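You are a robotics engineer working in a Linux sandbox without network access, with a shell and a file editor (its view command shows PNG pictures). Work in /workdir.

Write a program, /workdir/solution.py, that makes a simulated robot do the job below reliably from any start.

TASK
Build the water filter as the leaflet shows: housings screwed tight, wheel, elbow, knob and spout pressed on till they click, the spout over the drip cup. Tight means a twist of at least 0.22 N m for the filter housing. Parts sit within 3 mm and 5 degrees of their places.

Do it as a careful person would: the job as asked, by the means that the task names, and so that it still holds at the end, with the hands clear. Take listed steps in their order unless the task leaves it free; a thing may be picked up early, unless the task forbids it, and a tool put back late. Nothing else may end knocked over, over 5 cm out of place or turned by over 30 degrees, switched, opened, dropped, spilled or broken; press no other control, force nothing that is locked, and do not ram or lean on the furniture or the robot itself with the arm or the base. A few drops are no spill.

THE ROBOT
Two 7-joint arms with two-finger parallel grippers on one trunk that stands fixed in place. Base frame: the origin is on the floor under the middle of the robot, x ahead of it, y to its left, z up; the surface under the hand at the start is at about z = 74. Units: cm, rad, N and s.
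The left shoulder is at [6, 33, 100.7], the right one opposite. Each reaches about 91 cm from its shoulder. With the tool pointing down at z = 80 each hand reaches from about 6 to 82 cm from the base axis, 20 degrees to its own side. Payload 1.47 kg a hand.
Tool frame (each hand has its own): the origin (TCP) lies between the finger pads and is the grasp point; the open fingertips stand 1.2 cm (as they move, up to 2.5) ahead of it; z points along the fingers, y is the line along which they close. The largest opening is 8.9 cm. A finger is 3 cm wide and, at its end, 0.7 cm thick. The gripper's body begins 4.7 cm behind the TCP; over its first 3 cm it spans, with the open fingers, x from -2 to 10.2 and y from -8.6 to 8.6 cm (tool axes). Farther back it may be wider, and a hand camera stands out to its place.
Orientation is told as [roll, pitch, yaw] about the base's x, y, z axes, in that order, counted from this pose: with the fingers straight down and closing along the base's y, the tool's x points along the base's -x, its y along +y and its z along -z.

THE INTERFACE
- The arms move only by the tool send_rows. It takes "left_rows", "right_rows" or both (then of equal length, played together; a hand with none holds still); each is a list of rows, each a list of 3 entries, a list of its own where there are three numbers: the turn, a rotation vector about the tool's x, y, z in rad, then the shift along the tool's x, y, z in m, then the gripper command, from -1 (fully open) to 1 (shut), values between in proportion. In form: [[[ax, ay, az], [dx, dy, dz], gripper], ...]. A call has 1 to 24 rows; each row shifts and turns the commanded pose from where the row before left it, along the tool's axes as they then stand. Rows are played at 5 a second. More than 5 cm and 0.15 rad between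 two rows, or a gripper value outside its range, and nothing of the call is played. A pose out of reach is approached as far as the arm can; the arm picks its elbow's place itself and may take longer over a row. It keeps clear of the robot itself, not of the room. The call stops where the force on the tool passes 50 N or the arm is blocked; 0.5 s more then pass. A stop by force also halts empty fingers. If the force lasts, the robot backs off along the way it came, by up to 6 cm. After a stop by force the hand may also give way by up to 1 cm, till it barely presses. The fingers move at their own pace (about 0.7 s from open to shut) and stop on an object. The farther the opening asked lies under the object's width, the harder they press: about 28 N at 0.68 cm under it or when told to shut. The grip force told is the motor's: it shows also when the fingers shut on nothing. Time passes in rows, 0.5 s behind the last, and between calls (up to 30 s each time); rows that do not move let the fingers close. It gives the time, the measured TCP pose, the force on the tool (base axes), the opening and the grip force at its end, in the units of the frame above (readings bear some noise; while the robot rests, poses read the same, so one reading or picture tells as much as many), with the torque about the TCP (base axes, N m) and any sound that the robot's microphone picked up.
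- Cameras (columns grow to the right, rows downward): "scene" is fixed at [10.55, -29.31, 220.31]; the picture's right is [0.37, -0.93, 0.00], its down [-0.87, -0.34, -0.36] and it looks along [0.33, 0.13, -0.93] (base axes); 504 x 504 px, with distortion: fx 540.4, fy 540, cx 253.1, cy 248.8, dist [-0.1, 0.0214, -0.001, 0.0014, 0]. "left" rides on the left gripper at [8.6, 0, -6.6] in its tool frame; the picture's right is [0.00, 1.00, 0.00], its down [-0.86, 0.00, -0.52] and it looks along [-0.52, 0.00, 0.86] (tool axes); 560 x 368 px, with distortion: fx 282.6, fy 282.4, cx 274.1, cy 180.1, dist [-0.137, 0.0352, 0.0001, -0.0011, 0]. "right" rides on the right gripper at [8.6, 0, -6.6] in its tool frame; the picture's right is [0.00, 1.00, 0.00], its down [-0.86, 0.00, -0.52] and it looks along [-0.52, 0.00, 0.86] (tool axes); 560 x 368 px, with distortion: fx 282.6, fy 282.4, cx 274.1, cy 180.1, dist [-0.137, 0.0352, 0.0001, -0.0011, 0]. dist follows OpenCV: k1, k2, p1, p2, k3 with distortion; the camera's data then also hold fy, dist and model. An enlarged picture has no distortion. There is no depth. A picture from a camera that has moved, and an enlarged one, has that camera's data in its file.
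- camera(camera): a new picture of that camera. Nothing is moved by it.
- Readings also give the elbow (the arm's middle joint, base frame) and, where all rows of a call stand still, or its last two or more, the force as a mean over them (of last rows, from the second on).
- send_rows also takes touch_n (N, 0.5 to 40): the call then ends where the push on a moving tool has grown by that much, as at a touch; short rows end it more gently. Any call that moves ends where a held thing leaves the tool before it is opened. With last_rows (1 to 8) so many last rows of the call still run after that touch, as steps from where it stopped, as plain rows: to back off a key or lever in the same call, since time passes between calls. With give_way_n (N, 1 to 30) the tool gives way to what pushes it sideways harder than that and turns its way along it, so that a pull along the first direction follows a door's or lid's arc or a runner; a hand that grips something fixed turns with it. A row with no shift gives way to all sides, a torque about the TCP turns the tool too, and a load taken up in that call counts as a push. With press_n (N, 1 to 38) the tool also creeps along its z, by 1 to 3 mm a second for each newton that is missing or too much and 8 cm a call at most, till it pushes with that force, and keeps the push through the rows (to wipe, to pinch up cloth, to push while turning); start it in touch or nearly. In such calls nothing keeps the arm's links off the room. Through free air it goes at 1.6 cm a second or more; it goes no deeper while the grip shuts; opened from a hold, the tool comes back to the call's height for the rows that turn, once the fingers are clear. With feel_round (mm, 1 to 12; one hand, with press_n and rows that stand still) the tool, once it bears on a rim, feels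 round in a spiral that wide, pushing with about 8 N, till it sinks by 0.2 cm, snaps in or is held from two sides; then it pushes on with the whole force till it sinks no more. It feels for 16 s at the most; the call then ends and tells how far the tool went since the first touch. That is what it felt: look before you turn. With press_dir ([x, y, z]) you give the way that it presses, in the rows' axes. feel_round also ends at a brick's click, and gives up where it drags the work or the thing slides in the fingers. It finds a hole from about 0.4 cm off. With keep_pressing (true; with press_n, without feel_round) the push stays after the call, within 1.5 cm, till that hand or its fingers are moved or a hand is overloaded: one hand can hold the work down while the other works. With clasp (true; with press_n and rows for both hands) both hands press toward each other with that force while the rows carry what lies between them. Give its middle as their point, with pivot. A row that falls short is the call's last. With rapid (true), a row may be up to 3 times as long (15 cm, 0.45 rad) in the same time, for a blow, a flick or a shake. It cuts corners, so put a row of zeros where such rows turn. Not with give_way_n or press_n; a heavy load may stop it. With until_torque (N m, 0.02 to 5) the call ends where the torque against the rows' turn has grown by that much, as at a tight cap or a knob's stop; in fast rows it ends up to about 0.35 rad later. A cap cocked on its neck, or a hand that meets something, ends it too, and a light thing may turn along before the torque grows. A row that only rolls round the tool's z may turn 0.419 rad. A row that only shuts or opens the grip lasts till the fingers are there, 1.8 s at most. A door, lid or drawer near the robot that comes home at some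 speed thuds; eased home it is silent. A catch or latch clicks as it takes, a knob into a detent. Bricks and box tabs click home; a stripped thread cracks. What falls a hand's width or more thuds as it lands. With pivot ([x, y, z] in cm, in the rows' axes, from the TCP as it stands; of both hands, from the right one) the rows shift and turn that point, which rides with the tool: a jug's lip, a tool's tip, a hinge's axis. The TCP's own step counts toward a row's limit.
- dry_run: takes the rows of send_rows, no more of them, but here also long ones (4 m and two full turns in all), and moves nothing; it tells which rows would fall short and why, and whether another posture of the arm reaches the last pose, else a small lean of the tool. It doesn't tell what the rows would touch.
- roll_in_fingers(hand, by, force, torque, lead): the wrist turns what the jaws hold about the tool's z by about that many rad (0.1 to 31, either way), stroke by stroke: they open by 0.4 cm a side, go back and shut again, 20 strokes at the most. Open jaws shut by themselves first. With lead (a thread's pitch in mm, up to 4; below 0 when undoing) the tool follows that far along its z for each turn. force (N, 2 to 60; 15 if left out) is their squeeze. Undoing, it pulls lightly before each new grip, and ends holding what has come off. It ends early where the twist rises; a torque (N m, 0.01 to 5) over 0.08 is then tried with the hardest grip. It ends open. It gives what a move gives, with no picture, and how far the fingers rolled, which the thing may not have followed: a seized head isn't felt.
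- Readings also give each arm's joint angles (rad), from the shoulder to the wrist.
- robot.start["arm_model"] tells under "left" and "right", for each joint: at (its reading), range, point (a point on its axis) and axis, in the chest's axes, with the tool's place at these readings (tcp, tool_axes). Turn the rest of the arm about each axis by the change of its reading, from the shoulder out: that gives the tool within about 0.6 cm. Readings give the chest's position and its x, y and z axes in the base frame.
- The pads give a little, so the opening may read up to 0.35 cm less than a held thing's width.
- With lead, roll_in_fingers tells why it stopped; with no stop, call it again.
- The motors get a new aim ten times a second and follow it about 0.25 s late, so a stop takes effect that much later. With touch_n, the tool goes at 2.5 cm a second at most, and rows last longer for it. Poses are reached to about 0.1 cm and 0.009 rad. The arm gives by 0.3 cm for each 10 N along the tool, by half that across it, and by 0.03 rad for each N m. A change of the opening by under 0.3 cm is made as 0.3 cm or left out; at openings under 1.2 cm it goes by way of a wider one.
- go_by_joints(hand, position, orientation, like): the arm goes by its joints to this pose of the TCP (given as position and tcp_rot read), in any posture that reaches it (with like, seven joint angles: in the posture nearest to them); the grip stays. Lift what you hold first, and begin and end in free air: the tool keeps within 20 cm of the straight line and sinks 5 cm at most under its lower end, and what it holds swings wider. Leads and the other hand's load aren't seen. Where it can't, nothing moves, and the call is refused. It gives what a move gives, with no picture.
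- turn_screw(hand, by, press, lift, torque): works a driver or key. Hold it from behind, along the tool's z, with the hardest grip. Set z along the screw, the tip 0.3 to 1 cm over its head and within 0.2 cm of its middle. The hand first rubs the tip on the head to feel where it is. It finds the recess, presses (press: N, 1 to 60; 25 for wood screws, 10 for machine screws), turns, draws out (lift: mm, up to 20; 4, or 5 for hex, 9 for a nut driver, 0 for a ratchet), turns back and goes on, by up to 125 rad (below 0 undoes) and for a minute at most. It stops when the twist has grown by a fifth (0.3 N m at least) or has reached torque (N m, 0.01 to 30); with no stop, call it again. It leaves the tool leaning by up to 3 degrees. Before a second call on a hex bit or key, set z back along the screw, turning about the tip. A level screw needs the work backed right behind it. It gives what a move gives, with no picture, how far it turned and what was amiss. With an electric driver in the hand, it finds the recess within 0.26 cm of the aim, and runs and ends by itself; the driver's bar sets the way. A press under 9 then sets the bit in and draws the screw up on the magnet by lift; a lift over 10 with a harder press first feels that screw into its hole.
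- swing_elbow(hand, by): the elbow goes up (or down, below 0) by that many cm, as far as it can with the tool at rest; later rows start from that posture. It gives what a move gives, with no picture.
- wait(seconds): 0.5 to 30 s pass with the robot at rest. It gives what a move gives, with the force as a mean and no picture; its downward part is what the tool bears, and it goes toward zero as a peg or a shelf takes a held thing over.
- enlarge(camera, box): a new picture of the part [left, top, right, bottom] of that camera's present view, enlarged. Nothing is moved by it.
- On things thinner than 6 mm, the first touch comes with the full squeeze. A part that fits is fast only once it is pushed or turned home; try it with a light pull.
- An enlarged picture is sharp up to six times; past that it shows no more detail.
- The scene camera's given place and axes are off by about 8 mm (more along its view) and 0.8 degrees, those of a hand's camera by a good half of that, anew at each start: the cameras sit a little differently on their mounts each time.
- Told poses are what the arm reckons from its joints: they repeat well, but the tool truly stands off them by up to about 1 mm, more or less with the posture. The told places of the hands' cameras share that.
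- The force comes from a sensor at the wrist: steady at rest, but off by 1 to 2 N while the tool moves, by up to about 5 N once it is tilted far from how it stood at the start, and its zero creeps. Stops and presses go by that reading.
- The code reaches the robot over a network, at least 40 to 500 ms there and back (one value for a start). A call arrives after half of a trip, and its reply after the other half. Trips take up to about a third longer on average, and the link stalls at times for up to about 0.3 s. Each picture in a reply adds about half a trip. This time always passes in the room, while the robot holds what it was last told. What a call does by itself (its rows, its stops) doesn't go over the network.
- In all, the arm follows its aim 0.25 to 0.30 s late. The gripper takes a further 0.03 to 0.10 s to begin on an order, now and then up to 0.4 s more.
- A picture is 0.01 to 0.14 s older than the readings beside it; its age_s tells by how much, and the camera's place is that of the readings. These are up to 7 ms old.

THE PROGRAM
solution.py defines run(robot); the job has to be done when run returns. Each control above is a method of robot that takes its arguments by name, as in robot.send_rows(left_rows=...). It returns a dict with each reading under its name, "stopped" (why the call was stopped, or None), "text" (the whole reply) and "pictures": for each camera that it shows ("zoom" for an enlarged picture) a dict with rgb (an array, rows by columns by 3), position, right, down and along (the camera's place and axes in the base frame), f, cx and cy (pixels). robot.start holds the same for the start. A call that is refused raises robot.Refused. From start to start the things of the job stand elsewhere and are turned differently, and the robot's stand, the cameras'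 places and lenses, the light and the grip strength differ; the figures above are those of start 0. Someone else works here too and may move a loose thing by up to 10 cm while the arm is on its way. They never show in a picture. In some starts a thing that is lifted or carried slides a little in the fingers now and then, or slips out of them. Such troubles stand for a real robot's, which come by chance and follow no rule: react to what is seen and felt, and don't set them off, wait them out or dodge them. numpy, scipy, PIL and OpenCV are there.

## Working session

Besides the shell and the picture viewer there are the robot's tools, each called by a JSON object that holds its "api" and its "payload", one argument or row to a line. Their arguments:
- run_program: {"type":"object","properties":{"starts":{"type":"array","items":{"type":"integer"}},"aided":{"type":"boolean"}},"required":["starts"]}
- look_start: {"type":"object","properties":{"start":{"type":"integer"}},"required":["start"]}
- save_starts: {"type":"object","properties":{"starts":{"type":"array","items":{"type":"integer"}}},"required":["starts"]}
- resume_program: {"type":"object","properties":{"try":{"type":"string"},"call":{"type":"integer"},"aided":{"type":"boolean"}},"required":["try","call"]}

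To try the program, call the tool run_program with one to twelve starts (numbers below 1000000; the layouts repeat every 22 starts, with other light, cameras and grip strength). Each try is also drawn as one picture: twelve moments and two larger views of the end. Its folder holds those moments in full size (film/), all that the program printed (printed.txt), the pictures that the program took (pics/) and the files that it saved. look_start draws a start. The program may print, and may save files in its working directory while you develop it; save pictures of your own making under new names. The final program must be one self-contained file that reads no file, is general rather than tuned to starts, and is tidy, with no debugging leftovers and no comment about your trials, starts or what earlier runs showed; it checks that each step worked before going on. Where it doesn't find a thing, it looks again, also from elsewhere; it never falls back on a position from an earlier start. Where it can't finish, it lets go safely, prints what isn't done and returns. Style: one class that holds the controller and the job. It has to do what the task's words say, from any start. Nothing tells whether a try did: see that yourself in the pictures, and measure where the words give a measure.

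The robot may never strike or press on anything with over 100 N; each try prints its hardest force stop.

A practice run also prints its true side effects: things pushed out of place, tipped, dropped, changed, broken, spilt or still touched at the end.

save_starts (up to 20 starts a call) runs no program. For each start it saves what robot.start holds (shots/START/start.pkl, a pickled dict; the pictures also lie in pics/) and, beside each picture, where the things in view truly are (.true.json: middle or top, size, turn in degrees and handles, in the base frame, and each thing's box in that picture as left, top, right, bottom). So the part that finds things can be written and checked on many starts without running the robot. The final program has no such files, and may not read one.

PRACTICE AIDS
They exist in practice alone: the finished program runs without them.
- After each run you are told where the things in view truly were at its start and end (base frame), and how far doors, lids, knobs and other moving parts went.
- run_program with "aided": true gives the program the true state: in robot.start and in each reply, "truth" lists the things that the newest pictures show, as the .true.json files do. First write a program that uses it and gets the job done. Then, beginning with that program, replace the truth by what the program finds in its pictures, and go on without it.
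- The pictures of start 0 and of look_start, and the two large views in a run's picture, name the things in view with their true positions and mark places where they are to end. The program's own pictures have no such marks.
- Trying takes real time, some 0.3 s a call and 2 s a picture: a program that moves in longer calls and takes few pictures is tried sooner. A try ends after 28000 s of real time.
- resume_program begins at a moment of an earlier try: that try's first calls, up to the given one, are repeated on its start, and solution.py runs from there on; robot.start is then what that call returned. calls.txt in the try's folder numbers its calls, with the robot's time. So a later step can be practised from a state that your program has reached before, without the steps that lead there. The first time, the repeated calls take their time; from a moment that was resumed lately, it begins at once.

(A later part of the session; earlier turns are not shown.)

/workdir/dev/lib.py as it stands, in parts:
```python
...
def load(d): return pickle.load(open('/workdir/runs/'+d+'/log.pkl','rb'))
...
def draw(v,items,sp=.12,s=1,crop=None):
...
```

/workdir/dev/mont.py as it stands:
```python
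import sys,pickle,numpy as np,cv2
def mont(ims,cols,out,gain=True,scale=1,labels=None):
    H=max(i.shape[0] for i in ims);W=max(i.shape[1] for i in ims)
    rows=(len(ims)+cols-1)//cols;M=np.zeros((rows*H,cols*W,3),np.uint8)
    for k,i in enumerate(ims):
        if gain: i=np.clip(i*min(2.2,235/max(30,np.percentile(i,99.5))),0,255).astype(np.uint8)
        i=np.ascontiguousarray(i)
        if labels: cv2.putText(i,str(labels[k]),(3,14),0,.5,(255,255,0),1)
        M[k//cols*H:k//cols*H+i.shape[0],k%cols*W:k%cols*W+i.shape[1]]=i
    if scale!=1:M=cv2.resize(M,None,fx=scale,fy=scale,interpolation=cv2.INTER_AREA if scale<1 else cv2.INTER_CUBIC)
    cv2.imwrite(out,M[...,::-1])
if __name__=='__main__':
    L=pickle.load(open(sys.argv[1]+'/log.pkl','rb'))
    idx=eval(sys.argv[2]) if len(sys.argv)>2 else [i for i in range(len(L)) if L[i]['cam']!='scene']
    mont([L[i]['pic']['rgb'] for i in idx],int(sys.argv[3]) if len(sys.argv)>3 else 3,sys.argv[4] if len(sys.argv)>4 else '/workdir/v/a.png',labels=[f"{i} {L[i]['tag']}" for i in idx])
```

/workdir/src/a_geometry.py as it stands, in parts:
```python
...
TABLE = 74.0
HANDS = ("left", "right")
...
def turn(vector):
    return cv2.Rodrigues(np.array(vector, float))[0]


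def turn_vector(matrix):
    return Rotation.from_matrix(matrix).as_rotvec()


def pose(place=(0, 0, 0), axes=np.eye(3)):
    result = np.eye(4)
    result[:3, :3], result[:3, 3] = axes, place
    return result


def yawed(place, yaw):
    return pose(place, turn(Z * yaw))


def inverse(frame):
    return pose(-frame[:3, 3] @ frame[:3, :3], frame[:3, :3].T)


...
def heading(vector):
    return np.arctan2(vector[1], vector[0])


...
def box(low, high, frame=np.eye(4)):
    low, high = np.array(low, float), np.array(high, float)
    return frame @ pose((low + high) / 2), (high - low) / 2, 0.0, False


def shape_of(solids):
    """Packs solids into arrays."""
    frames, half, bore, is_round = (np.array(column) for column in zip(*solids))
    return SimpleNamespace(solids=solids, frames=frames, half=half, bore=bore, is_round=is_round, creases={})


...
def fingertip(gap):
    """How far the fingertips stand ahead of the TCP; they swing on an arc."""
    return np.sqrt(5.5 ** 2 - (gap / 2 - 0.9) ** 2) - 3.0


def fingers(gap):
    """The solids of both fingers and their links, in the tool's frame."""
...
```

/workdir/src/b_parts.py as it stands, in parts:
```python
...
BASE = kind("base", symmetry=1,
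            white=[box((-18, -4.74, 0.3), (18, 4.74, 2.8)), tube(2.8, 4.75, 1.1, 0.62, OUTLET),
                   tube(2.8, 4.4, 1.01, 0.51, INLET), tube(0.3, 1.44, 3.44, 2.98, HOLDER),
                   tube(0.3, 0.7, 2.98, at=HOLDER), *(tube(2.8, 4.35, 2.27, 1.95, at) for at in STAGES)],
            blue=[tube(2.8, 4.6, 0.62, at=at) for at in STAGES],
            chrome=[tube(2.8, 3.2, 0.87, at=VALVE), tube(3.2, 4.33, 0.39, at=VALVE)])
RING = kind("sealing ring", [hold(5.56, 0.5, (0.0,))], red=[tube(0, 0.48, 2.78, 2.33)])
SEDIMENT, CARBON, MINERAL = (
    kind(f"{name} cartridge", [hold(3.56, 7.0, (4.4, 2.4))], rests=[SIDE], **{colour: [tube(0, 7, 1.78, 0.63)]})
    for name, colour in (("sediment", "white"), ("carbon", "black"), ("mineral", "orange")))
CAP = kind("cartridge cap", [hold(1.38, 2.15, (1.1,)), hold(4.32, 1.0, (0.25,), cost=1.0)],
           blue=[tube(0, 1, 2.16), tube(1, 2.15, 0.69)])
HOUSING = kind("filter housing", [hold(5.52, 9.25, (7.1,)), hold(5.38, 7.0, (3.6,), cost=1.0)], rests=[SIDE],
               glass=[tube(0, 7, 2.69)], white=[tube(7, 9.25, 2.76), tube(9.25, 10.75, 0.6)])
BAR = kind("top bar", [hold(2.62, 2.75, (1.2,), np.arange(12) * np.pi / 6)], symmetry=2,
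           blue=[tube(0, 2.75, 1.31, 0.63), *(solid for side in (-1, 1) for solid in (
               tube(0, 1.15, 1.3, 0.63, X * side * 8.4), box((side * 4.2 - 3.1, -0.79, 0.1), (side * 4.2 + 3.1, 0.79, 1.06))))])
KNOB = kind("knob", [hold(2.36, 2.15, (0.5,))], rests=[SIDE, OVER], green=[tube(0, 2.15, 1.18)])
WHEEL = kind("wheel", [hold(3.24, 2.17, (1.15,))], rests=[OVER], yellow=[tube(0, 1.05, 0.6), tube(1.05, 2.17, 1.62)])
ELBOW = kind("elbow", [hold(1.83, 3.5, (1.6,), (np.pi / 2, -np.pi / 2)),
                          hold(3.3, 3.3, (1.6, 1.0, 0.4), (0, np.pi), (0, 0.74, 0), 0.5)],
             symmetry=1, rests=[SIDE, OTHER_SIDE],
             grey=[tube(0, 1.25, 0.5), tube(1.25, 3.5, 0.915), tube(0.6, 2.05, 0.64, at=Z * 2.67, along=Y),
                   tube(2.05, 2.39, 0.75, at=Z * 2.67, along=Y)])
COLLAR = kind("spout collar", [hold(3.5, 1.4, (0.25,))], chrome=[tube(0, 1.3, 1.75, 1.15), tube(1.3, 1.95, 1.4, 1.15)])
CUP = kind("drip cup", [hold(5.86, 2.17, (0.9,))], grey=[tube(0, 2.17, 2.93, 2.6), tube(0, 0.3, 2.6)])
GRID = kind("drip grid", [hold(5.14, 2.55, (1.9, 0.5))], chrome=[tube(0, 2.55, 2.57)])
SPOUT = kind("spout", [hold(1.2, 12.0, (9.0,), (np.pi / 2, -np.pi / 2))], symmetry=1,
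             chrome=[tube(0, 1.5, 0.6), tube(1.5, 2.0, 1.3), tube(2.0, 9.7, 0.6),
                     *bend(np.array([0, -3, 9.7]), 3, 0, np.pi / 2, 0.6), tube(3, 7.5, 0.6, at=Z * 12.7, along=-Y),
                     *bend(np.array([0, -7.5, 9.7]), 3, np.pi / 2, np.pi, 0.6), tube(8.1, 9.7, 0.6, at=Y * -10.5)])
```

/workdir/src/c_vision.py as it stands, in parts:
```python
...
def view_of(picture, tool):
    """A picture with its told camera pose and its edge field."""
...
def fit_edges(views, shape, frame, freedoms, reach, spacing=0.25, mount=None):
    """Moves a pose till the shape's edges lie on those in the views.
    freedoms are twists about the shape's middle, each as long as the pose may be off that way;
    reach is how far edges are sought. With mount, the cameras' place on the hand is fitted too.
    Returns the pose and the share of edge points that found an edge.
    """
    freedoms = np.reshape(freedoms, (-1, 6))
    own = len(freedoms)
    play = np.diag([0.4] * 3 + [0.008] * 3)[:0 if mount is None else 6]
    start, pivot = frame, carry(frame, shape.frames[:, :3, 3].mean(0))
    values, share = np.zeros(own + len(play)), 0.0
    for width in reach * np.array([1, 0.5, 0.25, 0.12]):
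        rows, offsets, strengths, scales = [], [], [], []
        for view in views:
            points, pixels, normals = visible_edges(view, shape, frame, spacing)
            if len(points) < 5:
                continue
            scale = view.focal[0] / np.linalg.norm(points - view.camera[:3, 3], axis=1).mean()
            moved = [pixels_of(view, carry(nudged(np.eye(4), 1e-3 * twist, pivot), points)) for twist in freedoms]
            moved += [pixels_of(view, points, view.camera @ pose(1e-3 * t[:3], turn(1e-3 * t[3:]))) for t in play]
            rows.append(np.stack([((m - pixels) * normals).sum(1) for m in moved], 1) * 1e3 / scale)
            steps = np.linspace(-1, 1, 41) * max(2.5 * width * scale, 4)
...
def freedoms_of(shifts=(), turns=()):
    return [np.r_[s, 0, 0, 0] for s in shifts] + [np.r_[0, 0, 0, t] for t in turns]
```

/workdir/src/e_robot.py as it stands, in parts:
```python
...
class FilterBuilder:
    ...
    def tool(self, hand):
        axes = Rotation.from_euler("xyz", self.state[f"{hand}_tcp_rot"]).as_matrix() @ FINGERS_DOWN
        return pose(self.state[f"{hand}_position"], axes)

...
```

{"api": "run_program", "payload": {
  "starts": [32,33,34,35,36,37,38,39,40,41],
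  "aided": true
}}

```text
start 32: the program ran to its end; ended at 49 s after 34 calls; force stops 0; side effects: none; picture: runs/012_start32/film.png
truly, at the start (base frame, cm): water filter base middle [49.5, 1.7, 76.4], turned -172.0 degrees; sealing ring middle [60.8, 31.5, 75.4], turned 68.0 degrees; sediment cartridge middle [74.0, 9.2, 77.5], turned 4.0 degrees; cartridge cap middle [66.0, -13.3, 75.1], turned -150.0 degrees; sealing ring middle [58.0, 24.6, 75.4], turned 68.0 degrees; carbon cartridge middle [72.2, 36.3, 77.5], turned 15.0 degrees; cartridge cap middle [84.1, -33.6, 75.1], turned -143.0 degrees; sealing ring middle [55.3, 17.6, 75.4], turned 68.0 degrees; mineral cartridge middle [45.7, 22.9, 77.5], turned -135.0 degrees; cartridge cap middle [90.3, -43.3, 75.1], turned -47.0 degrees; top bar middle [74.7, -6.6, 75.4], turned -77.0 degrees; spout collar middle [53.0, -17.5, 75.0], turned -96.0 degrees; drip cup middle [48.0, -43.1, 75.1], turned 97.0 degrees; drip grid middle [56.2, -36.9, 75.3], turned -166.0 degrees; filter housing middle [43.1, 34.8, 76.7], turned 115.0 degrees; filter housing middle [74.9, 25.1, 76.7], turned 83.0 degrees
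truly, at the end (base frame, cm): water filter base middle [49.5, 1.7, 76.4], turned -172.0 degrees; sealing ring middle [60.8, 31.5, 75.4], turned 68.0 degrees; sediment cartridge middle [74.0, 9.2, 77.5], turned 4.0 degrees; cartridge cap middle [66.0, -13.3, 75.1], turned -150.0 degrees; sealing ring middle [58.0, 24.6, 75.4], turned 68.0 degrees; carbon cartridge middle [72.2, 36.3, 77.5], turned 15.0 degrees; cartridge cap middle [84.1, -33.6, 75.1], turned -143.0 degrees; sealing ring middle [55.3, 17.6, 75.4], turned 68.0 degrees; mineral cartridge middle [45.7, 22.9, 77.5], turned -135.0 degrees; cartridge cap middle [90.3, -43.3, 75.1], turned -47.0 degrees; top bar middle [74.7, -6.6, 75.4], turned -77.0 degrees; spout collar middle [53.0, -17.5, 75.0], turned -96.0 degrees; drip cup middle [48.0, -43.1, 75.1], turned 97.0 degrees; drip grid middle [56.2, -36.9, 75.3], turned -166.0 degrees; filter housing middle [43.1, 34.8, 76.7], turned 115.0 degrees; filter housing middle [74.9, 25.1, 76.7], turned 83.0 degrees

start 33: the program ran to its end; ended at 49 s after 31 calls; force stops 0; side effects: none; picture: runs/012_start33/film.png
truly, at the start (base frame, cm): water filter base middle [62.6, -8.4, 76.4], turned 97.0 degrees; sealing ring middle [43.1, 30.2, 75.4], turned 107.0 degrees; sediment cartridge middle [75.1, 17.9, 77.5], turned -129.0 degrees; cartridge cap middle [35.5, -16.4, 75.1], turned -32.0 degrees; sealing ring middle [45.2, 23.0, 75.4], turned 107.0 degrees; carbon cartridge middle [40.0, -7.5, 77.5], turned 85.0 degrees; cartridge cap middle [64.3, -34.3, 75.1], turned -21.0 degrees; sealing ring middle [47.4, 15.9, 75.4], turned 107.0 degrees; mineral cartridge middle [61.8, 36.2, 77.5], turned 175.0 degrees;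 cartridge cap middle [58.0, -46.0, 75.1], turned -35.0 degrees; top bar middle [75.4, -8.5, 75.4], turned -90.0 degrees; spout collar middle [83.7, -44.3, 75.0], turned 168.0 degrees; drip cup middle [55.4, -36.5, 75.1], turned -167.0 degrees; drip grid middle [46.9, -42.1, 75.3], turned -126.0 degrees; filter housing middle [88.3, 29.2, 76.7], turned 145.0 degrees; filter housing middle [65.1, 22.7, 76.7], turned 79.0 degrees
truly, at the end (base frame, cm): water filter base middle [62.6, -8.4, 76.4], turned 97.0 degrees; sealing ring middle [43.1, 30.2, 75.4], turned 107.0 degrees; sediment cartridge middle [75.1, 17.9, 77.5], turned -129.0 degrees; cartridge cap middle [35.5, -16.4, 75.1], turned -32.0 degrees; sealing ring middle [45.2, 23.0, 75.4], turned 107.0 degrees; carbon cartridge middle [40.0, -7.5, 77.5], turned 85.0 degrees; cartridge cap middle [64.3, -34.3, 75.1], turned -21.0 degrees; sealing ring middle [47.4, 15.9, 75.4], turned 107.0 degrees; mineral cartridge middle [61.8, 36.2, 77.5], turned 175.0 degrees; cartridge cap middle [58.0, -46.0, 75.1], turned -35.0 degrees; top bar middle [75.4, -8.5, 75.4], turned -90.0 degrees; spout collar middle [83.7, -44.3, 75.0], turned 168.0 degrees; drip cup middle [55.4, -36.5, 75.1], turned -167.0 degrees; drip grid middle [46.9, -42.1, 75.3], turned -126.0 degrees; filter housing middle [88.3, 29.2, 76.7], turned 145.0 degrees; filter housing middle [65.1, 22.7, 76.7], turned 79.0 degrees

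start 34: the program ran to its end; ended at 44 s after 31 calls; force stops 0; side effects: none; picture: runs/012_start34/film.png
truly, at the start (base frame, cm): water filter base middle [52.1, -0.1, 76.4], turned 180.0 degrees; sealing ring middle [57.8, 35.9, 75.4], turned 98.0 degrees; sediment cartridge middle [69.2, 26.5, 77.5], turned 81.0 degrees; cartridge cap middle [44.6, -34.3, 75.1], turned -156.0 degrees; sealing ring middle [58.9, 28.5, 75.4], turned 98.0 degrees; carbon cartridge middle [39.0, 16.1, 77.5], turned -72.0 degrees; cartridge cap middle [50.0, -15.4, 75.1], turned -107.0 degrees; sealing ring middle [60.0, 21.1, 75.4], turned 98.0 degrees; mineral cartridge middle [37.0, 38.3, 77.5], turned 70.0 degrees; cartridge cap middle [79.8, -43.1, 75.1], turned -150.0 degrees; top bar middle [73.5, -1.9, 75.4], turned -87.0 degrees; spout collar middle [54.9, -37.0, 75.0], turned 59.0 degrees; drip cup middle [45.5, -24.4, 75.1], turned 169.0 degrees; drip grid middle [69.8, -17.9, 75.3], turned 20.0 degrees; filter housing middle [77.5, 28.6, 76.7], turned 83.0 degrees; filter housing middle [50.8, 12.7, 76.7], turned -1.0 degrees
truly, at the end (base frame, cm): water filter base middle [52.1, -0.1, 76.4], turned 180.0 degrees; sealing ring middle [57.8, 35.9, 75.4], turned 98.0 degrees; sediment cartridge middle [69.2, 26.5, 77.5], turned 81.0 degrees; cartridge cap middle [44.6, -34.3, 75.1], turned -156.0 degrees; sealing ring middle [58.9, 28.5, 75.4], turned 98.0 degrees; carbon cartridge middle [39.0, 16.1, 77.5], turned -72.0 degrees; cartridge cap middle [50.0, -15.4, 75.1], turned -107.0 degrees; sealing ring middle [60.0, 21.1, 75.4], turned 98.0 degrees; mineral cartridge middle [37.0, 38.3, 77.5], turned 70.0 degrees; cartridge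 cap middle [79.8, -43.1, 75.1], turned -150.0 degrees; top bar middle [73.5, -1.9, 75.4], turned -87.0 degrees; spout collar middle [54.9, -37.0, 75.0], turned 59.0 degrees; drip cup middle [45.5, -24.4, 75.1], turned 169.0 degrees; drip grid middle [69.8, -17.9, 75.3], turned 20.0 degrees; filter housing middle [77.5, 28.6, 76.7], turned 83.0 degrees; filter housing middle [50.8, 12.7, 76.7], turned -1.0 degrees

start 35: the program ran to its end; ended at 57 s after 30 calls; force stops 0; side effects: none; picture: runs/012_start35/film.png
truly, at the start (base frame, cm): water filter base middle [61.4, -3.5, 76.4], turned -90.0 degrees; sealing ring middle [57.6, 39.8, 75.4], turned 103.0 degrees; sediment cartridge middle [48.7, 36.4, 77.5], turned -159.0 degrees; cartridge cap middle [54.6, -28.1, 75.1], turned -179.0 degrees; sealing ring middle [59.3, 32.5, 75.4], turned 103.0 degrees; carbon cartridge middle [38.2, 30.2, 77.5], turned 177.0 degrees; cartridge cap middle [42.0, -17.5, 75.1], turned -60.0 degrees; sealing ring middle [61.0, 25.2, 75.4], turned 103.0 degrees; mineral cartridge middle [43.4, 7.2, 77.5], turned -68.0 degrees; cartridge cap middle [62.5, -36.6, 75.1], turned 165.0 degrees; top bar middle [73.8, 3.9, 75.4], turned -94.0 degrees; spout collar middle [44.3, -4.2, 75.0], turned -82.0 degrees; drip cup middle [40.6, -28.1, 75.1], turned 14.0 degrees; drip grid middle [46.2, -39.2, 75.3], turned 71.0 degrees; filter housing middle [40.1, 18.2, 76.7], turned -23.0 degrees; filter housing middle [70.1, 22.4, 76.7], turned -85.0 degrees
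truly, at the end (base frame, cm): water filter base middle [61.4, -3.5, 76.4], turned -90.0 degrees; sealing ring middle [57.6, 39.8, 75.4], turned 103.0 degrees; sediment cartridge middle [48.7, 36.4, 77.5], turned -159.0 degrees; cartridge cap middle [54.6, -28.1, 75.1], turned -179.0 degrees; sealing ring middle [59.3, 32.5, 75.4], turned 103.0 degrees; carbon cartridge middle [38.2, 30.2, 77.5], turned 177.0 degrees; cartridge cap middle [42.0, -17.5, 75.1], turned -60.0 degrees; sealing ring middle [61.0, 25.2, 75.4], turned 103.0 degrees; mineral cartridge middle [43.4, 7.2, 77.5], turned -68.0 degrees; cartridge cap middle [62.5, -36.6, 75.1], turned 165.0 degrees; top bar middle [73.8, 3.9, 75.4], turned -94.0 degrees; spout collar middle [44.3, -4.2, 75.0], turned -82.0 degrees; drip cup middle [40.6, -28.1, 75.1], turned 14.0 degrees; drip grid middle [46.2, -39.2, 75.3], turned 71.0 degrees; filter housing middle [40.1, 18.2, 76.7], turned -23.0 degrees; filter housing middle [70.1, 22.4, 76.7], turned -85.0 degrees

start 36: the program ran to its end; ended at 57 s after 33 calls; force stops 0; side effects: none; picture: runs/012_start36/film.png
truly, at the start (base frame, cm): water filter base middle [61.4, -3.5, 76.4], turned -90.0 degrees; sealing ring middle [59.7, 34.2, 75.4], turned 66.0 degrees; sediment cartridge middle [37.3, -4.3, 77.5], turned -156.0 degrees; cartridge cap middle [62.3, -32.3, 75.1], turned -73.0 degrees; sealing ring middle [56.7, 27.4, 75.4], turned 66.0 degrees; carbon cartridge middle [76.6, 34.3, 77.5], turned -30.0 degrees; cartridge cap middle [78.9, -33.8, 75.1], turned -167.0 degrees; sealing ring middle [53.7, 20.5, 75.4], turned 66.0 degrees; mineral cartridge middle [68.6, 25.0, 77.5], turned 127.0 degrees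; cartridge cap middle [54.9, -41.6, 75.1], turned -16.0 degrees; top bar middle [73.4, -5.5, 75.4], turned -92.0 degrees; spout collar middle [55.6, -26.4, 75.0], turned 78.0 degrees; drip cup middle [47.6, -36.0, 75.1], turned -88.0 degrees; drip grid middle [47.5, -25.1, 75.3], turned -123.0 degrees; filter housing middle [87.9, 28.5, 76.7], turned 29.0 degrees; filter housing middle [40.6, 19.1, 76.7], turned 28.0 degrees
truly, at the end (base frame, cm): water filter base middle [61.4, -3.5, 76.4], turned -90.0 degrees; sealing ring middle [59.7, 34.2, 75.4], turned 66.0 degrees; sediment cartridge middle [37.3, -4.3, 77.5], turned -156.0 degrees; cartridge cap middle [62.3, -32.3, 75.1], turned -73.0 degrees; sealing ring middle [56.7, 27.4, 75.4], turned 66.0 degrees; carbon cartridge middle [76.6, 34.3, 77.5], turned -30.0 degrees; cartridge cap middle [78.9, -33.8, 75.1], turned -167.0 degrees; sealing ring middle [53.7, 20.5, 75.4], turned 66.0 degrees; mineral cartridge middle [68.6, 25.0, 77.5], turned 127.0 degrees; cartridge cap middle [54.9, -41.6, 75.1], turned -16.0 degrees; top bar middle [73.4, -5.5, 75.4], turned -92.0 degrees; spout collar middle [55.6, -26.4, 75.0], turned 78.0 degrees; drip cup middle [47.6, -36.0, 75.1], turned -88.0 degrees; drip grid middle [47.5, -25.1, 75.3], turned -123.0 degrees; filter housing middle [87.9, 28.5, 76.7], turned 29.0 degrees; filter housing middle [40.6, 19.1, 76.7], turned 28.0 degrees

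start 37: the program ran to its end; ended at 59 s after 33 calls; force stops 0; side effects: none; picture: runs/012_start37/film.png
truly, at the start (base frame, cm): water filter base middle [61.4, -3.5, 76.4], turned -90.0 degrees; sealing ring middle [54.2, 38.8, 75.4], turned 103.0 degrees; sediment cartridge middle [44.2, 5.3, 77.5], turned 49.0 degrees; cartridge cap middle [38.1, -19.2, 75.1], turned -24.0 degrees; sealing ring middle [55.9, 31.5, 75.4], turned 103.0 degrees; carbon cartridge middle [86.7, 23.0, 77.5], turned -82.0 degrees; cartridge cap middle [45.6, -18.4, 75.1], turned -92.0 degrees; sealing ring middle [57.5, 24.2, 75.4], turned 103.0 degrees; mineral cartridge middle [64.7, 22.2, 77.5], turned -31.0 degrees; cartridge cap middle [52.1, -39.8, 75.1], turned -124.0 degrees; top bar middle [74.0, -12.4, 75.4], turned -82.0 degrees; spout collar middle [84.1, -36.5, 75.0], turned 162.0 degrees; drip cup middle [39.4, -38.9, 75.1], turned -46.0 degrees; drip grid middle [63.5, -33.9, 75.3], turned 126.0 degrees; filter housing middle [73.9, 14.8, 76.7], turned -84.0 degrees; filter housing middle [86.8, 33.4, 76.7], turned 32.0 degrees
truly, at the end (base frame, cm): water filter base middle [61.4, -3.5, 76.4], turned -90.0 degrees; sealing ring middle [54.2, 38.8, 75.4], turned 103.0 degrees; sediment cartridge middle [44.2, 5.3, 77.5], turned 49.0 degrees; cartridge cap middle [38.1, -19.2, 75.1], turned -24.0 degrees; sealing ring middle [55.9, 31.5, 75.4], turned 103.0 degrees; carbon cartridge middle [86.7, 23.0, 77.5], turned -82.0 degrees; cartridge cap middle [45.6, -18.4, 75.1], turned -92.0 degrees; sealing ring middle [57.5, 24.2, 75.4], turned 103.0 degrees; mineral cartridge middle [64.7, 22.2, 77.5], turned -31.0 degrees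; cartridge cap middle [52.1, -39.8, 75.1], turned -124.0 degrees; top bar middle [74.0, -12.4, 75.4], turned -82.0 degrees; spout collar middle [84.1, -36.5, 75.0], turned 162.0 degrees; drip cup middle [39.4, -38.9, 75.1], turned -46.0 degrees; drip grid middle [63.5, -33.9, 75.3], turned 126.0 degrees; filter housing middle [73.9, 14.8, 76.7], turned -84.0 degrees; filter housing middle [86.8, 33.4, 76.7], turned 32.0 degrees

start 38: the program ran to its end; ended at 53 s after 33 calls; force stops 0; side effects: none; picture: runs/012_start38/film.png
truly, at the start (base frame, cm): water filter base middle [61.4, -3.5, 76.4], turned -90.0 degrees; sealing ring middle [55.9, 35.8, 75.4], turned 96.0 degrees; sediment cartridge middle [46.7, 25.7, 77.5], turned -172.0 degrees; cartridge cap middle [45.6, -21.6, 75.1], turned 37.0 degrees; sealing ring middle [56.7, 28.4, 75.4], turned 96.0 degrees; carbon cartridge middle [44.3, 7.4, 77.5], turned -143.0 degrees; cartridge cap middle [62.5, -37.4, 75.1], turned 173.0 degrees; sealing ring middle [57.5, 20.9, 75.4], turned 96.0 degrees; mineral cartridge middle [66.7, 24.2, 77.5], turned -71.0 degrees; cartridge cap middle [81.2, -36.7, 75.1], turned -125.0 degrees; top bar middle [73.4, -10.5, 75.4], turned -93.0 degrees; spout collar middle [88.0, -28.2, 75.0], turned -15.0 degrees; drip cup middle [54.9, -38.0, 75.1], turned -3.0 degrees; drip grid middle [45.6, -47.0, 75.3], turned 8.0 degrees; filter housing middle [68.3, 33.6, 76.7], turned -3.0 degrees; filter housing middle [82.4, 29.9, 76.7], turned 101.0 degrees
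truly, at the end (base frame, cm): water filter base middle [61.4, -3.5, 76.4], turned -90.0 degrees; sealing ring middle [55.9, 35.8, 75.4], turned 96.0 degrees; sediment cartridge middle [46.7, 25.7, 77.5], turned -172.0 degrees; cartridge cap middle [45.6, -21.6, 75.1], turned 37.0 degrees; sealing ring middle [56.7, 28.4, 75.4], turned 96.0 degrees; carbon cartridge middle [44.3, 7.4, 77.5], turned -143.0 degrees; cartridge cap middle [62.5, -37.4, 75.1], turned 173.0 degrees; sealing ring middle [57.5, 20.9, 75.4], turned 96.0 degrees; mineral cartridge middle [66.7, 24.2, 77.5], turned -71.0 degrees; cartridge cap middle [81.2, -36.7, 75.1], turned -125.0 degrees; top bar middle [73.4, -10.5, 75.4], turned -93.0 degrees; spout collar middle [88.0, -28.2, 75.0], turned -15.0 degrees; drip cup middle [54.9, -38.0, 75.1], turned -3.0 degrees; drip grid middle [45.6, -47.0, 75.3], turned 8.0 degrees; filter housing middle [68.3, 33.6, 76.7], turned -3.0 degrees; filter housing middle [36.6, 15.8, 76.7], turned -172.0 degrees

start 39: the program ran to its end; ended at 54 s after 32 calls; force stops 0; side effects: none; picture: runs/012_start39/film.png
truly, at the start (base frame, cm): water filter base middle [61.4, -8.5, 76.4], turned -90.0 degrees; sealing ring middle [46.6, 30.4, 75.4], turned 86.0 degrees; sediment cartridge middle [79.4, 18.1, 77.5], turned -137.0 degrees; cartridge cap middle [45.6, -31.2, 75.1], turned 41.0 degrees; sealing ring middle [46.0, 23.0, 75.4], turned 86.0 degrees; carbon cartridge middle [62.0, 14.4, 77.5], turned 9.0 degrees; cartridge cap middle [46.3, -42.1, 75.1], turned 129.0 degrees; sealing ring middle [45.4, 15.5, 75.4], turned 86.0 degrees; mineral cartridge middle [35.5, 26.6, 77.5], turned -94.0 degrees; cartridge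 cap middle [64.1, -49.0, 75.1], turned -51.0 degrees; top bar middle [74.0, -17.6, 75.4], turned -92.0 degrees; spout collar middle [37.1, -13.6, 75.0], turned -167.0 degrees; drip cup middle [46.2, -9.0, 75.1], turned -58.0 degrees; drip grid middle [53.9, -43.7, 75.3], turned 101.0 degrees; filter housing middle [80.4, 10.1, 76.7], turned -172.0 degrees; filter housing middle [85.8, 31.8, 76.7], turned -95.0 degrees
truly, at the end (base frame, cm): water filter base middle [61.4, -8.5, 76.4], turned -90.0 degrees; sealing ring middle [46.6, 30.4, 75.4], turned 86.0 degrees; sediment cartridge middle [79.4, 18.1, 77.5], turned -137.0 degrees; cartridge cap middle [45.6, -31.2, 75.1], turned 41.0 degrees; sealing ring middle [46.0, 23.0, 75.4], turned 86.0 degrees; carbon cartridge middle [62.0, 14.4, 77.5], turned 9.0 degrees; cartridge cap middle [46.3, -42.1, 75.1], turned 129.0 degrees; sealing ring middle [45.4, 15.5, 75.4], turned 86.0 degrees; mineral cartridge middle [35.5, 26.6, 77.5], turned -94.0 degrees; cartridge cap middle [64.1, -49.0, 75.1], turned -51.0 degrees; top bar middle [74.0, -17.6, 75.4], turned -92.0 degrees; spout collar middle [37.1, -13.6, 75.0], turned -167.0 degrees; drip cup middle [46.2, -9.0, 75.1], turned -58.0 degrees; drip grid middle [53.9, -43.7, 75.3], turned 101.0 degrees; filter housing middle [80.4, 10.1, 76.7], turned -172.0 degrees; filter housing middle [85.8, 31.8, 76.7], turned -95.0 degrees

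start 40: the program ran to its end; ended at 56 s after 32 calls; force stops 0; side effects: none; picture: runs/012_start40/film.png
truly, at the start (base frame, cm): water filter base middle [61.4, -13.5, 76.4], turned -90.0 degrees; sealing ring middle [49.6, 27.2, 75.4], turned 105.0 degrees; sediment cartridge middle [49.3, -8.1, 77.5], turned -163.0 degrees; cartridge cap middle [47.7, -18.1, 75.1], turned -17.0 degrees; sealing ring middle [51.6, 19.9, 75.4], turned 105.0 degrees; carbon cartridge middle [73.3, 23.6, 77.5], turned 83.0 degrees; cartridge cap middle [55.3, -53.0, 75.1], turned 62.0 degrees; sealing ring middle [53.5, 12.7, 75.4], turned 105.0 degrees; mineral cartridge middle [87.2, 14.9, 77.5], turned 14.0 degrees; cartridge cap middle [43.5, -51.9, 75.1], turned -27.0 degrees; top bar middle [75.8, -17.2, 75.4], turned -93.0 degrees; spout collar middle [85.6, -39.0, 75.0], turned 75.0 degrees; drip cup middle [42.5, -35.9, 75.1], turned 112.0 degrees; drip grid middle [54.6, -41.4, 75.3], turned -159.0 degrees; filter housing middle [36.5, 17.5, 76.7], turned 30.0 degrees; filter housing middle [63.2, 19.3, 76.7], turned -2.0 degrees
truly, at the end (base frame, cm): water filter base middle [61.4, -13.5, 76.4], turned -90.0 degrees; sealing ring middle [49.6, 27.2, 75.4], turned 105.0 degrees; sediment cartridge middle [49.3, -8.1, 77.5], turned -163.0 degrees; cartridge cap middle [47.7, -18.1, 75.1], turned -17.0 degrees; sealing ring middle [51.6, 19.9, 75.4], turned 105.0 degrees; carbon cartridge middle [73.3, 23.6, 77.5], turned 83.0 degrees; cartridge cap middle [55.3, -53.0, 75.1], turned 62.0 degrees; sealing ring middle [53.5, 12.7, 75.4], turned 105.0 degrees; mineral cartridge middle [87.2, 14.9, 77.5], turned 14.0 degrees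; cartridge cap middle [43.5, -51.9, 75.1], turned -27.0 degrees; top bar middle [75.8, -17.2, 75.4], turned -93.0 degrees; spout collar middle [85.6, -39.0, 75.0], turned 75.0 degrees; drip cup middle [42.5, -35.9, 75.1], turned 112.0 degrees; drip grid middle [54.6, -41.4, 75.3], turned -159.0 degrees; filter housing middle [36.5, 17.5, 76.7], turned 30.0 degrees; filter housing middle [63.2, 19.3, 76.7], turned -2.0 degrees

start 41: the program ran to its end; ended at 52 s after 33 calls; force stops 0; side effects: none; picture: runs/012_start41/film.png
truly, at the start (base frame, cm): water filter base middle [61.4, -3.5, 76.4], turned -90.0 degrees; sealing ring middle [46.7, 31.1, 75.4], turned 71.0 degrees; sediment cartridge middle [49.5, 40.8, 77.5], turned -39.0 degrees; cartridge cap middle [43.9, -43.9, 75.1], turned -16.0 degrees; sealing ring middle [44.2, 24.0, 75.4], turned 71.0 degrees; carbon cartridge middle [44.5, 2.0, 77.5], turned 127.0 degrees; cartridge cap middle [52.1, -36.8, 75.1], turned 72.0 degrees; sealing ring middle [41.7, 16.9, 75.4], turned 71.0 degrees; mineral cartridge middle [64.0, 35.6, 77.5], turned 73.0 degrees; cartridge cap middle [74.6, -19.7, 75.1], turned 43.0 degrees; top bar middle [75.3, 5.3, 75.4], turned -94.0 degrees; spout collar middle [61.1, -45.4, 75.0], turned -118.0 degrees; drip cup middle [46.0, -22.7, 75.1], turned -109.0 degrees; drip grid middle [80.3, -36.9, 75.3], turned 98.0 degrees; filter housing middle [88.2, 32.6, 76.7], turned 159.0 degrees; filter housing middle [78.8, 25.5, 76.7], turned 86.0 degrees
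truly, at the end (base frame, cm): water filter base middle [61.4, -3.5, 76.4], turned -90.0 degrees; sealing ring middle [46.7, 31.1, 75.4], turned 71.0 degrees; sediment cartridge middle [49.5, 40.8, 77.5], turned -39.0 degrees; cartridge cap middle [43.9, -43.9, 75.1], turned -16.0 degrees; sealing ring middle [44.2, 24.0, 75.4], turned 71.0 degrees; carbon cartridge middle [44.5, 2.0, 77.5], turned 127.0 degrees; cartridge cap middle [52.1, -36.8, 75.1], turned 72.0 degrees; sealing ring middle [41.7, 16.9, 75.4], turned 71.0 degrees; mineral cartridge middle [64.0, 35.6, 77.5], turned 73.0 degrees; cartridge cap middle [74.6, -19.7, 75.1], turned 43.0 degrees; top bar middle [75.3, 5.3, 75.4], turned -94.0 degrees; spout collar middle [61.1, -45.4, 75.0], turned -118.0 degrees; drip cup middle [46.0, -22.7, 75.1], turned -109.0 degrees; drip grid middle [80.3, -36.9, 75.3], turned 98.0 degrees; filter housing middle [88.2, 32.6, 76.7], turned 159.0 degrees; filter housing middle [70.1, 25.6, 76.7], turned 73.0 degrees
```

```bash
cd /workdir; cat >> dev/lib.py <<'E'
import time
def loadrun(d):
    d=glob.glob('/workdir/runs/'+d)[-1]
    L=pickle.load(open(d+'/log.pkl','rb'));return L
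def getview(e):
    p=dict(e['pic']);p['rgb']=cv2.imdecode(p['rgb'],1)
    v=view_of(p,e['tool']);v.hand=e['cam'];v.raw=p['rgb'];v.blockers=[(shape_of(fingers(e['gap'])),e['tool'],.3)]
    if e.get('error') is not None:v.camera=v.told@e['error']
    return v
KINDS=[BASE,RING,SEDIMENT,CARBON,MINERAL,CAP,HOUSING,BAR,KNOB,WHEEL,ELBOW,COLLAR,CUP,GRID,SPOUT]
def kind_named(n): return [k for k in KINDS if k.name in n][-1] if 'collar' not in n else COLLAR
def truthpose(t):
    k=kind_named(t['name']);c=np.array(t['centre']);y=np.radians(t['yaw'])
    if k is BASE:return k,yawed((*c[:2],TABLE),y)@pose((0,3.55,0))
    s=k.shape.skin;mid=(s.min(0)+s.max(0))/2
    if t['tilt']>45:return k,yawed(c,y)@pose(axes=turn(Y*np.pi/2))@pose(-mid)
    return k,yawed(c,y)@pose(-mid)
E
cat > dev/t2.py <<'E'
from lib import *
ims=[];cal={}
for n in range(22,42):
    L=loadrun('01[12]_start%d'%n);V=[getview(e) for e in L['pics']]
    k,B=truthpose([t for t in L['truth'] if 'base' in t['name']][0]);o=[]
    t=time.time()
    for h in HANDS:
        vs=[v for v in V if v.hand==h][3:];m=SimpleNamespace(error=np.eye(4));F=B
        fr=freedoms_of([X,Y],[Z*.03])
        for r in (.8,.4,.2):
            F,sh=fit_edges(vs,BASE.shape,F,fr,r,.3,m)
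        cal[n,h]=m.error
        o+= [h[0],(F-B)[:2,3].round(2),round(np.degrees(heading((inverse(B)@F)[:,0])),1),round(sh,2),m.error[:3,3].round(2),turn_vector(m.error[:3,:3]).round(3)]
    print(n,*o,'%.1f'%(time.time()-t))
pickle.dump(cal,open('cal.pkl','wb'))
E
python - <<'E'
s=open('/workdir/src/c_vision.py').read()
s=s.replace('''    values, share = np.zeros(own + len(play)), 0.0
''','''    values, share = np.zeros(own + len(play)), 0.0
    if mount is not None:
        values[own:] = np.r_[mount.error[:3, 3], turn_vector(mount.error[:3, :3])] / play.diagonal()
''');open('/workdir/src/c_vision.py','w').write(s)
E
cd dev; python t2.py
```

```text
22 l [-0.1   0.03] -0.0 0.48 [ 0.21 -0.03 -0.17] [-0.009  0.005 -0.003] r [-0.11  0.06] -0.0 0.45 [ 0.05  0.03 -0.16] [-0.006 -0.008 -0.   ] 0.9
23 l [-0.16  0.13] 0.1 0.49 [ 0.09 -0.03 -0.12] [-0.002  0.     0.003] r [-0.15  0.08] -0.3 0.44 [-0.04 -0.26 -0.34] [-0.     0.003  0.003] 0.9
24 l [0.06 0.1 ] 0.3 0.45 [-0.    0.   -0.77] [-0.006 -0.002 -0.004] r [-0.03  0.05] -0.4 0.44 [-0.19  0.31 -0.19] [-0.002  0.001  0.009] 1.0
25 l [-0.04  0.1 ] -0.0 0.45 [-0.48  0.5   0.06] [-0.007  0.009  0.001] r [-0.09  0.12] -0.2 0.47 [ 0.67  0.48 -0.53] [-0.012 -0.01   0.006] 1.0
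26 l [-0.09  0.1 ] 0.5 0.41 [-0.14 -0.06 -0.55] [ 0.001 -0.002  0.002] r [-0.1   0.05] -0.2 0.45 [ 0.31  0.08 -0.42] [ 0.005 -0.007  0.008] 1.0
27 l [0.   0.11] 0.5 0.46 [0.22 0.36 0.38] [-0.002  0.002 -0.003] r [-0.06  0.14] 0.4 0.43 [-0.28  0.06 -0.16] [-0.005  0.002  0.002] 1.0
28 l [-0.07 -0.06] -0.1 0.49 [ 0.03 -0.14 -1.16] [-0.006  0.003 -0.005] r [-0.07  0.15] -0.2 0.45 [ 0.23 -0.31 -0.35] [ 0.002 -0.003  0.004] 0.9
29 l [-0.09  0.09] 0.5 0.45 [ 0.21  0.19 -0.89] [-0.007  0.007  0.007] r [-0.1   0.15] 0.2 0.43 [ 0.61 -0.12 -0.05] [-0.004 -0.002  0.011] 0.9
30 l [-0.05 -0.05] -0.3 0.49 [ 0.37  0.01 -0.15] [ 0.001 -0.007  0.   ] r [ 0.16 -0.06] -0.6 0.48 [-0.27 -0.19  0.29] [-0.004 -0.001  0.007] 1.0
31 l [-0.13 -0.12] -0.1 0.37 [-0.35  0.25 -0.78] [-0.008  0.004  0.005] r [0.03 0.  ] -0.5 0.47 [-0.11 -0.18  0.11] [-0.002 -0.001  0.005] 1.0
32 l [-0.07  0.13] -0.3 0.5 [0.08 0.14 0.76] [-0.001 -0.006 -0.011] r [0.   0.06] -0.1 0.44 [-0.24  0.04 -0.66] [-0.004 -0.001 -0.009] 1.0
33 l [-0.01  0.16] -0.2 0.45 [ 0.06  0.06 -0.6 ] [0.004 0.007 0.   ] r [0.03 0.14] -0.2 0.42 [ 0.38 -0.02 -0.83] [-0.     0.008 -0.009] 0.9
34 l [-0.06  0.23] -0.1 0.46 [ 0.01 -0.11 -0.82] [-0.006 -0.003 -0.002] r [-0.2   0.07] 0.1 0.45 [ 0.17 -0.17 -0.74] [ 0.005  0.005 -0.006] 0.9
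35 l [ 0.   -0.01] 0.1 0.45 [ 0.22 -0.6  -0.84] [-0.004  0.001  0.002] r [-0.03  0.05] -0.4 0.51 [ 0.61 -0.55 -0.45] [-0.007 -0.009  0.004] 0.9
36 l [-0.    0.02] -0.1 0.44 [-0.14  0.18 -0.15] [-0.006 -0.002  0.011] r [-0.03  0.02] -0.3 0.45 [-0.43  0.21 -0.49] [ 0.002 -0.009  0.004] 0.9
37 l [-0.12  0.04] 0.0 0.49 [ 0.06 -0.12  0.26] [-0.007  0.006  0.006] r [-0.26  0.07] -0.6 0.49 [ 0.03  0.03 -0.57] [-0.004 -0.003  0.007] 0.9
38 l [0.03 0.07] 0.4 0.49 [-0.25  0.08  0.51] [-0.012 -0.003  0.   ] r [ 0.07 -0.06] -0.6 0.51 [0.17 0.34 0.21] [0.007 0.004 0.004] 0.9
39 l [-0.07  0.1 ] 0.2 0.45 [-0.02 -0.48 -0.38] [-0.001  0.001  0.009] r [-0.09  0.04] -0.4 0.46 [ 0.47 -0.45 -1.33] [-0.013  0.001  0.007] 0.9
40 l [-0.01  0.07] 0.2 0.4 [ 0.15 -0.24 -0.48] [-0.009  0.002 -0.003] r [0.16 0.07] -0.6 0.45 [ 0.69 -0.12  0.61] [ 0.001 -0.     0.002] 0.9
41 l [-0.11 -0.08] 0.1 0.44 [-0.14 -0.11 -0.97] [-0.003 -0.002  0.003] r [-0.22  0.05] -0.3 0.45 [ 0.23  0.27 -0.23] [-0.001 -0.     0.008] 0.9
```

```bash
cd /workdir; cat > dev/t3.py <<'E'
from lib import *
cal=pickle.load(open('cal.pkl','rb'));n=38
L=loadrun('01[12]_start%d'%n);V=[getview(e) for e in L['pics']]
k,B=truthpose([t for t in L['truth'] if 'base' in t['name']][0]);ims=[]
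for h in ['right']:
    vs=[v for v in V if v.hand==h][3:];m=SimpleNamespace(error=np.eye(4));F=B
    for r in (.8,.4,.2,.2,.2,.2,.2):
        F,sh=fit_edges(vs,BASE.shape,F,freedoms_of([X,Y],[Z*.03]),r,.3,m)
        print((F-B)[:3,3].round(2),round(np.degrees(heading((inverse(B)@F)[:,0])),2),round(sh,2),m.error[:3,3].round(2),turn_vector(m.error[:3,:3]).round(3))
    ims+=[draw(v,[(BASE.shape,F)],.4,2.4,(1100,520)) for v in vs[1:3]]
mont(ims,1,'../v/a.png',gain=False)
E
cd dev; python t3.py
```

```text
[ 0.06 -0.07  0.  ] -0.56 0.54 [0.19 0.36 0.2 ] [0.007 0.003 0.004]
[ 0.07 -0.06  0.  ] -0.58 0.51 [0.17 0.34 0.21] [0.007 0.004 0.004]
[ 0.07 -0.06  0.  ] -0.58 0.51 [0.17 0.34 0.21] [0.007 0.004 0.004]
[ 0.07 -0.06  0.  ] -0.58 0.51 [0.17 0.34 0.21] [0.007 0.004 0.004]
[ 0.07 -0.06  0.  ] -0.58 0.51 [0.17 0.34 0.21] [0.007 0.004 0.004]
[ 0.07 -0.06  0.  ] -0.58 0.51 [0.17 0.34 0.21] [0.007 0.004 0.004]
[ 0.07 -0.06  0.  ] -0.58 0.51 [0.17 0.34 0.21] [0.007 0.004 0.004]
```

View /workdir/v/a.png

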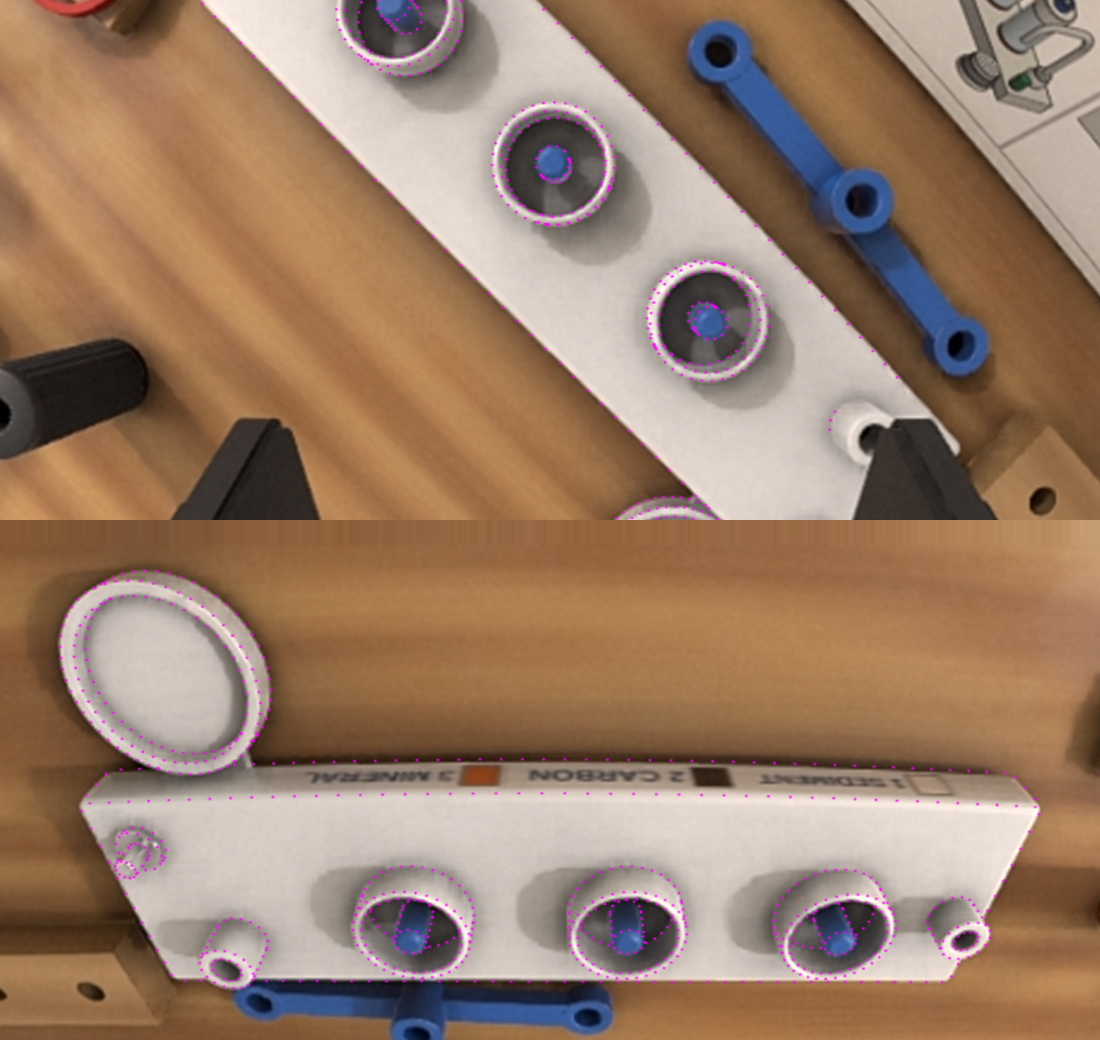

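```bash
cd /workdir; cat > dev/t3.py <<'E'
from lib import *
cal=pickle.load(open('cal.pkl','rb'));ims=[];R=[]
for n in range(22,42):
    L=loadrun('01[12]_start%d'%n)
    for h in HANDS:
        e=[e for e in L['pics'] if e['cam']==h][0];v=getview(e);v.camera=v.told@cal[n,h];v.blockers=[]
        g=e['gap'];tip=fingertip(g)
        sh=shape_of([box((-1.55,g/2,tip-4),(1.55,g/2+.01,tip),s) for s in (np.eye(4),yawed((0,0,0),np.pi))])
        F=v.tool
        for r in(.4,.2):F,s=fit_edges([v],sh,F,freedoms_of(v.tool[:3,:3].T*.5),r,.12)
        R.append((inverse(v.tool)@F)[:3,3])
        if n in(25,28,39):ims.append(draw(v,[(sh,F)],.2,2)[400:,:])
R=np.array(R);print(R.mean(0),R.std(0));print(np.c_[R,[cal[n,h][:3,3] for n in range(22,42) for h in HANDS]][:12])
mont(ims[:3],1,'../v/a.png',gain=False)
E
cd dev; python t3.py
```

```text
[ 0.409 -0.005 -0.175] [0.183 0.079 0.083]
[[ 0.281 -0.108 -0.207  0.207 -0.026 -0.174]
 [ 0.494  0.166 -0.186  0.049  0.032 -0.165]
 [ 0.277 -0.149 -0.254  0.085 -0.03  -0.124]
 [ 0.548  0.071 -0.127 -0.039 -0.26  -0.342]
 [ 0.152 -0.1   -0.281 -0.005  0.004 -0.775]
 [ 0.501  0.042 -0.143 -0.188  0.315 -0.186]
 [ 0.592 -0.102 -0.279 -0.479  0.496  0.063]
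 [ 0.566  0.072 -0.118  0.666  0.48  -0.533]
 [ 0.055 -0.056 -0.216 -0.144 -0.062 -0.551]
 [ 0.519  0.011 -0.155  0.31   0.077 -0.419]
 [ 0.435  0.103 -0.366  0.218  0.361  0.383]
 [ 0.526  0.    -0.184 -0.277  0.058 -0.161]]
```

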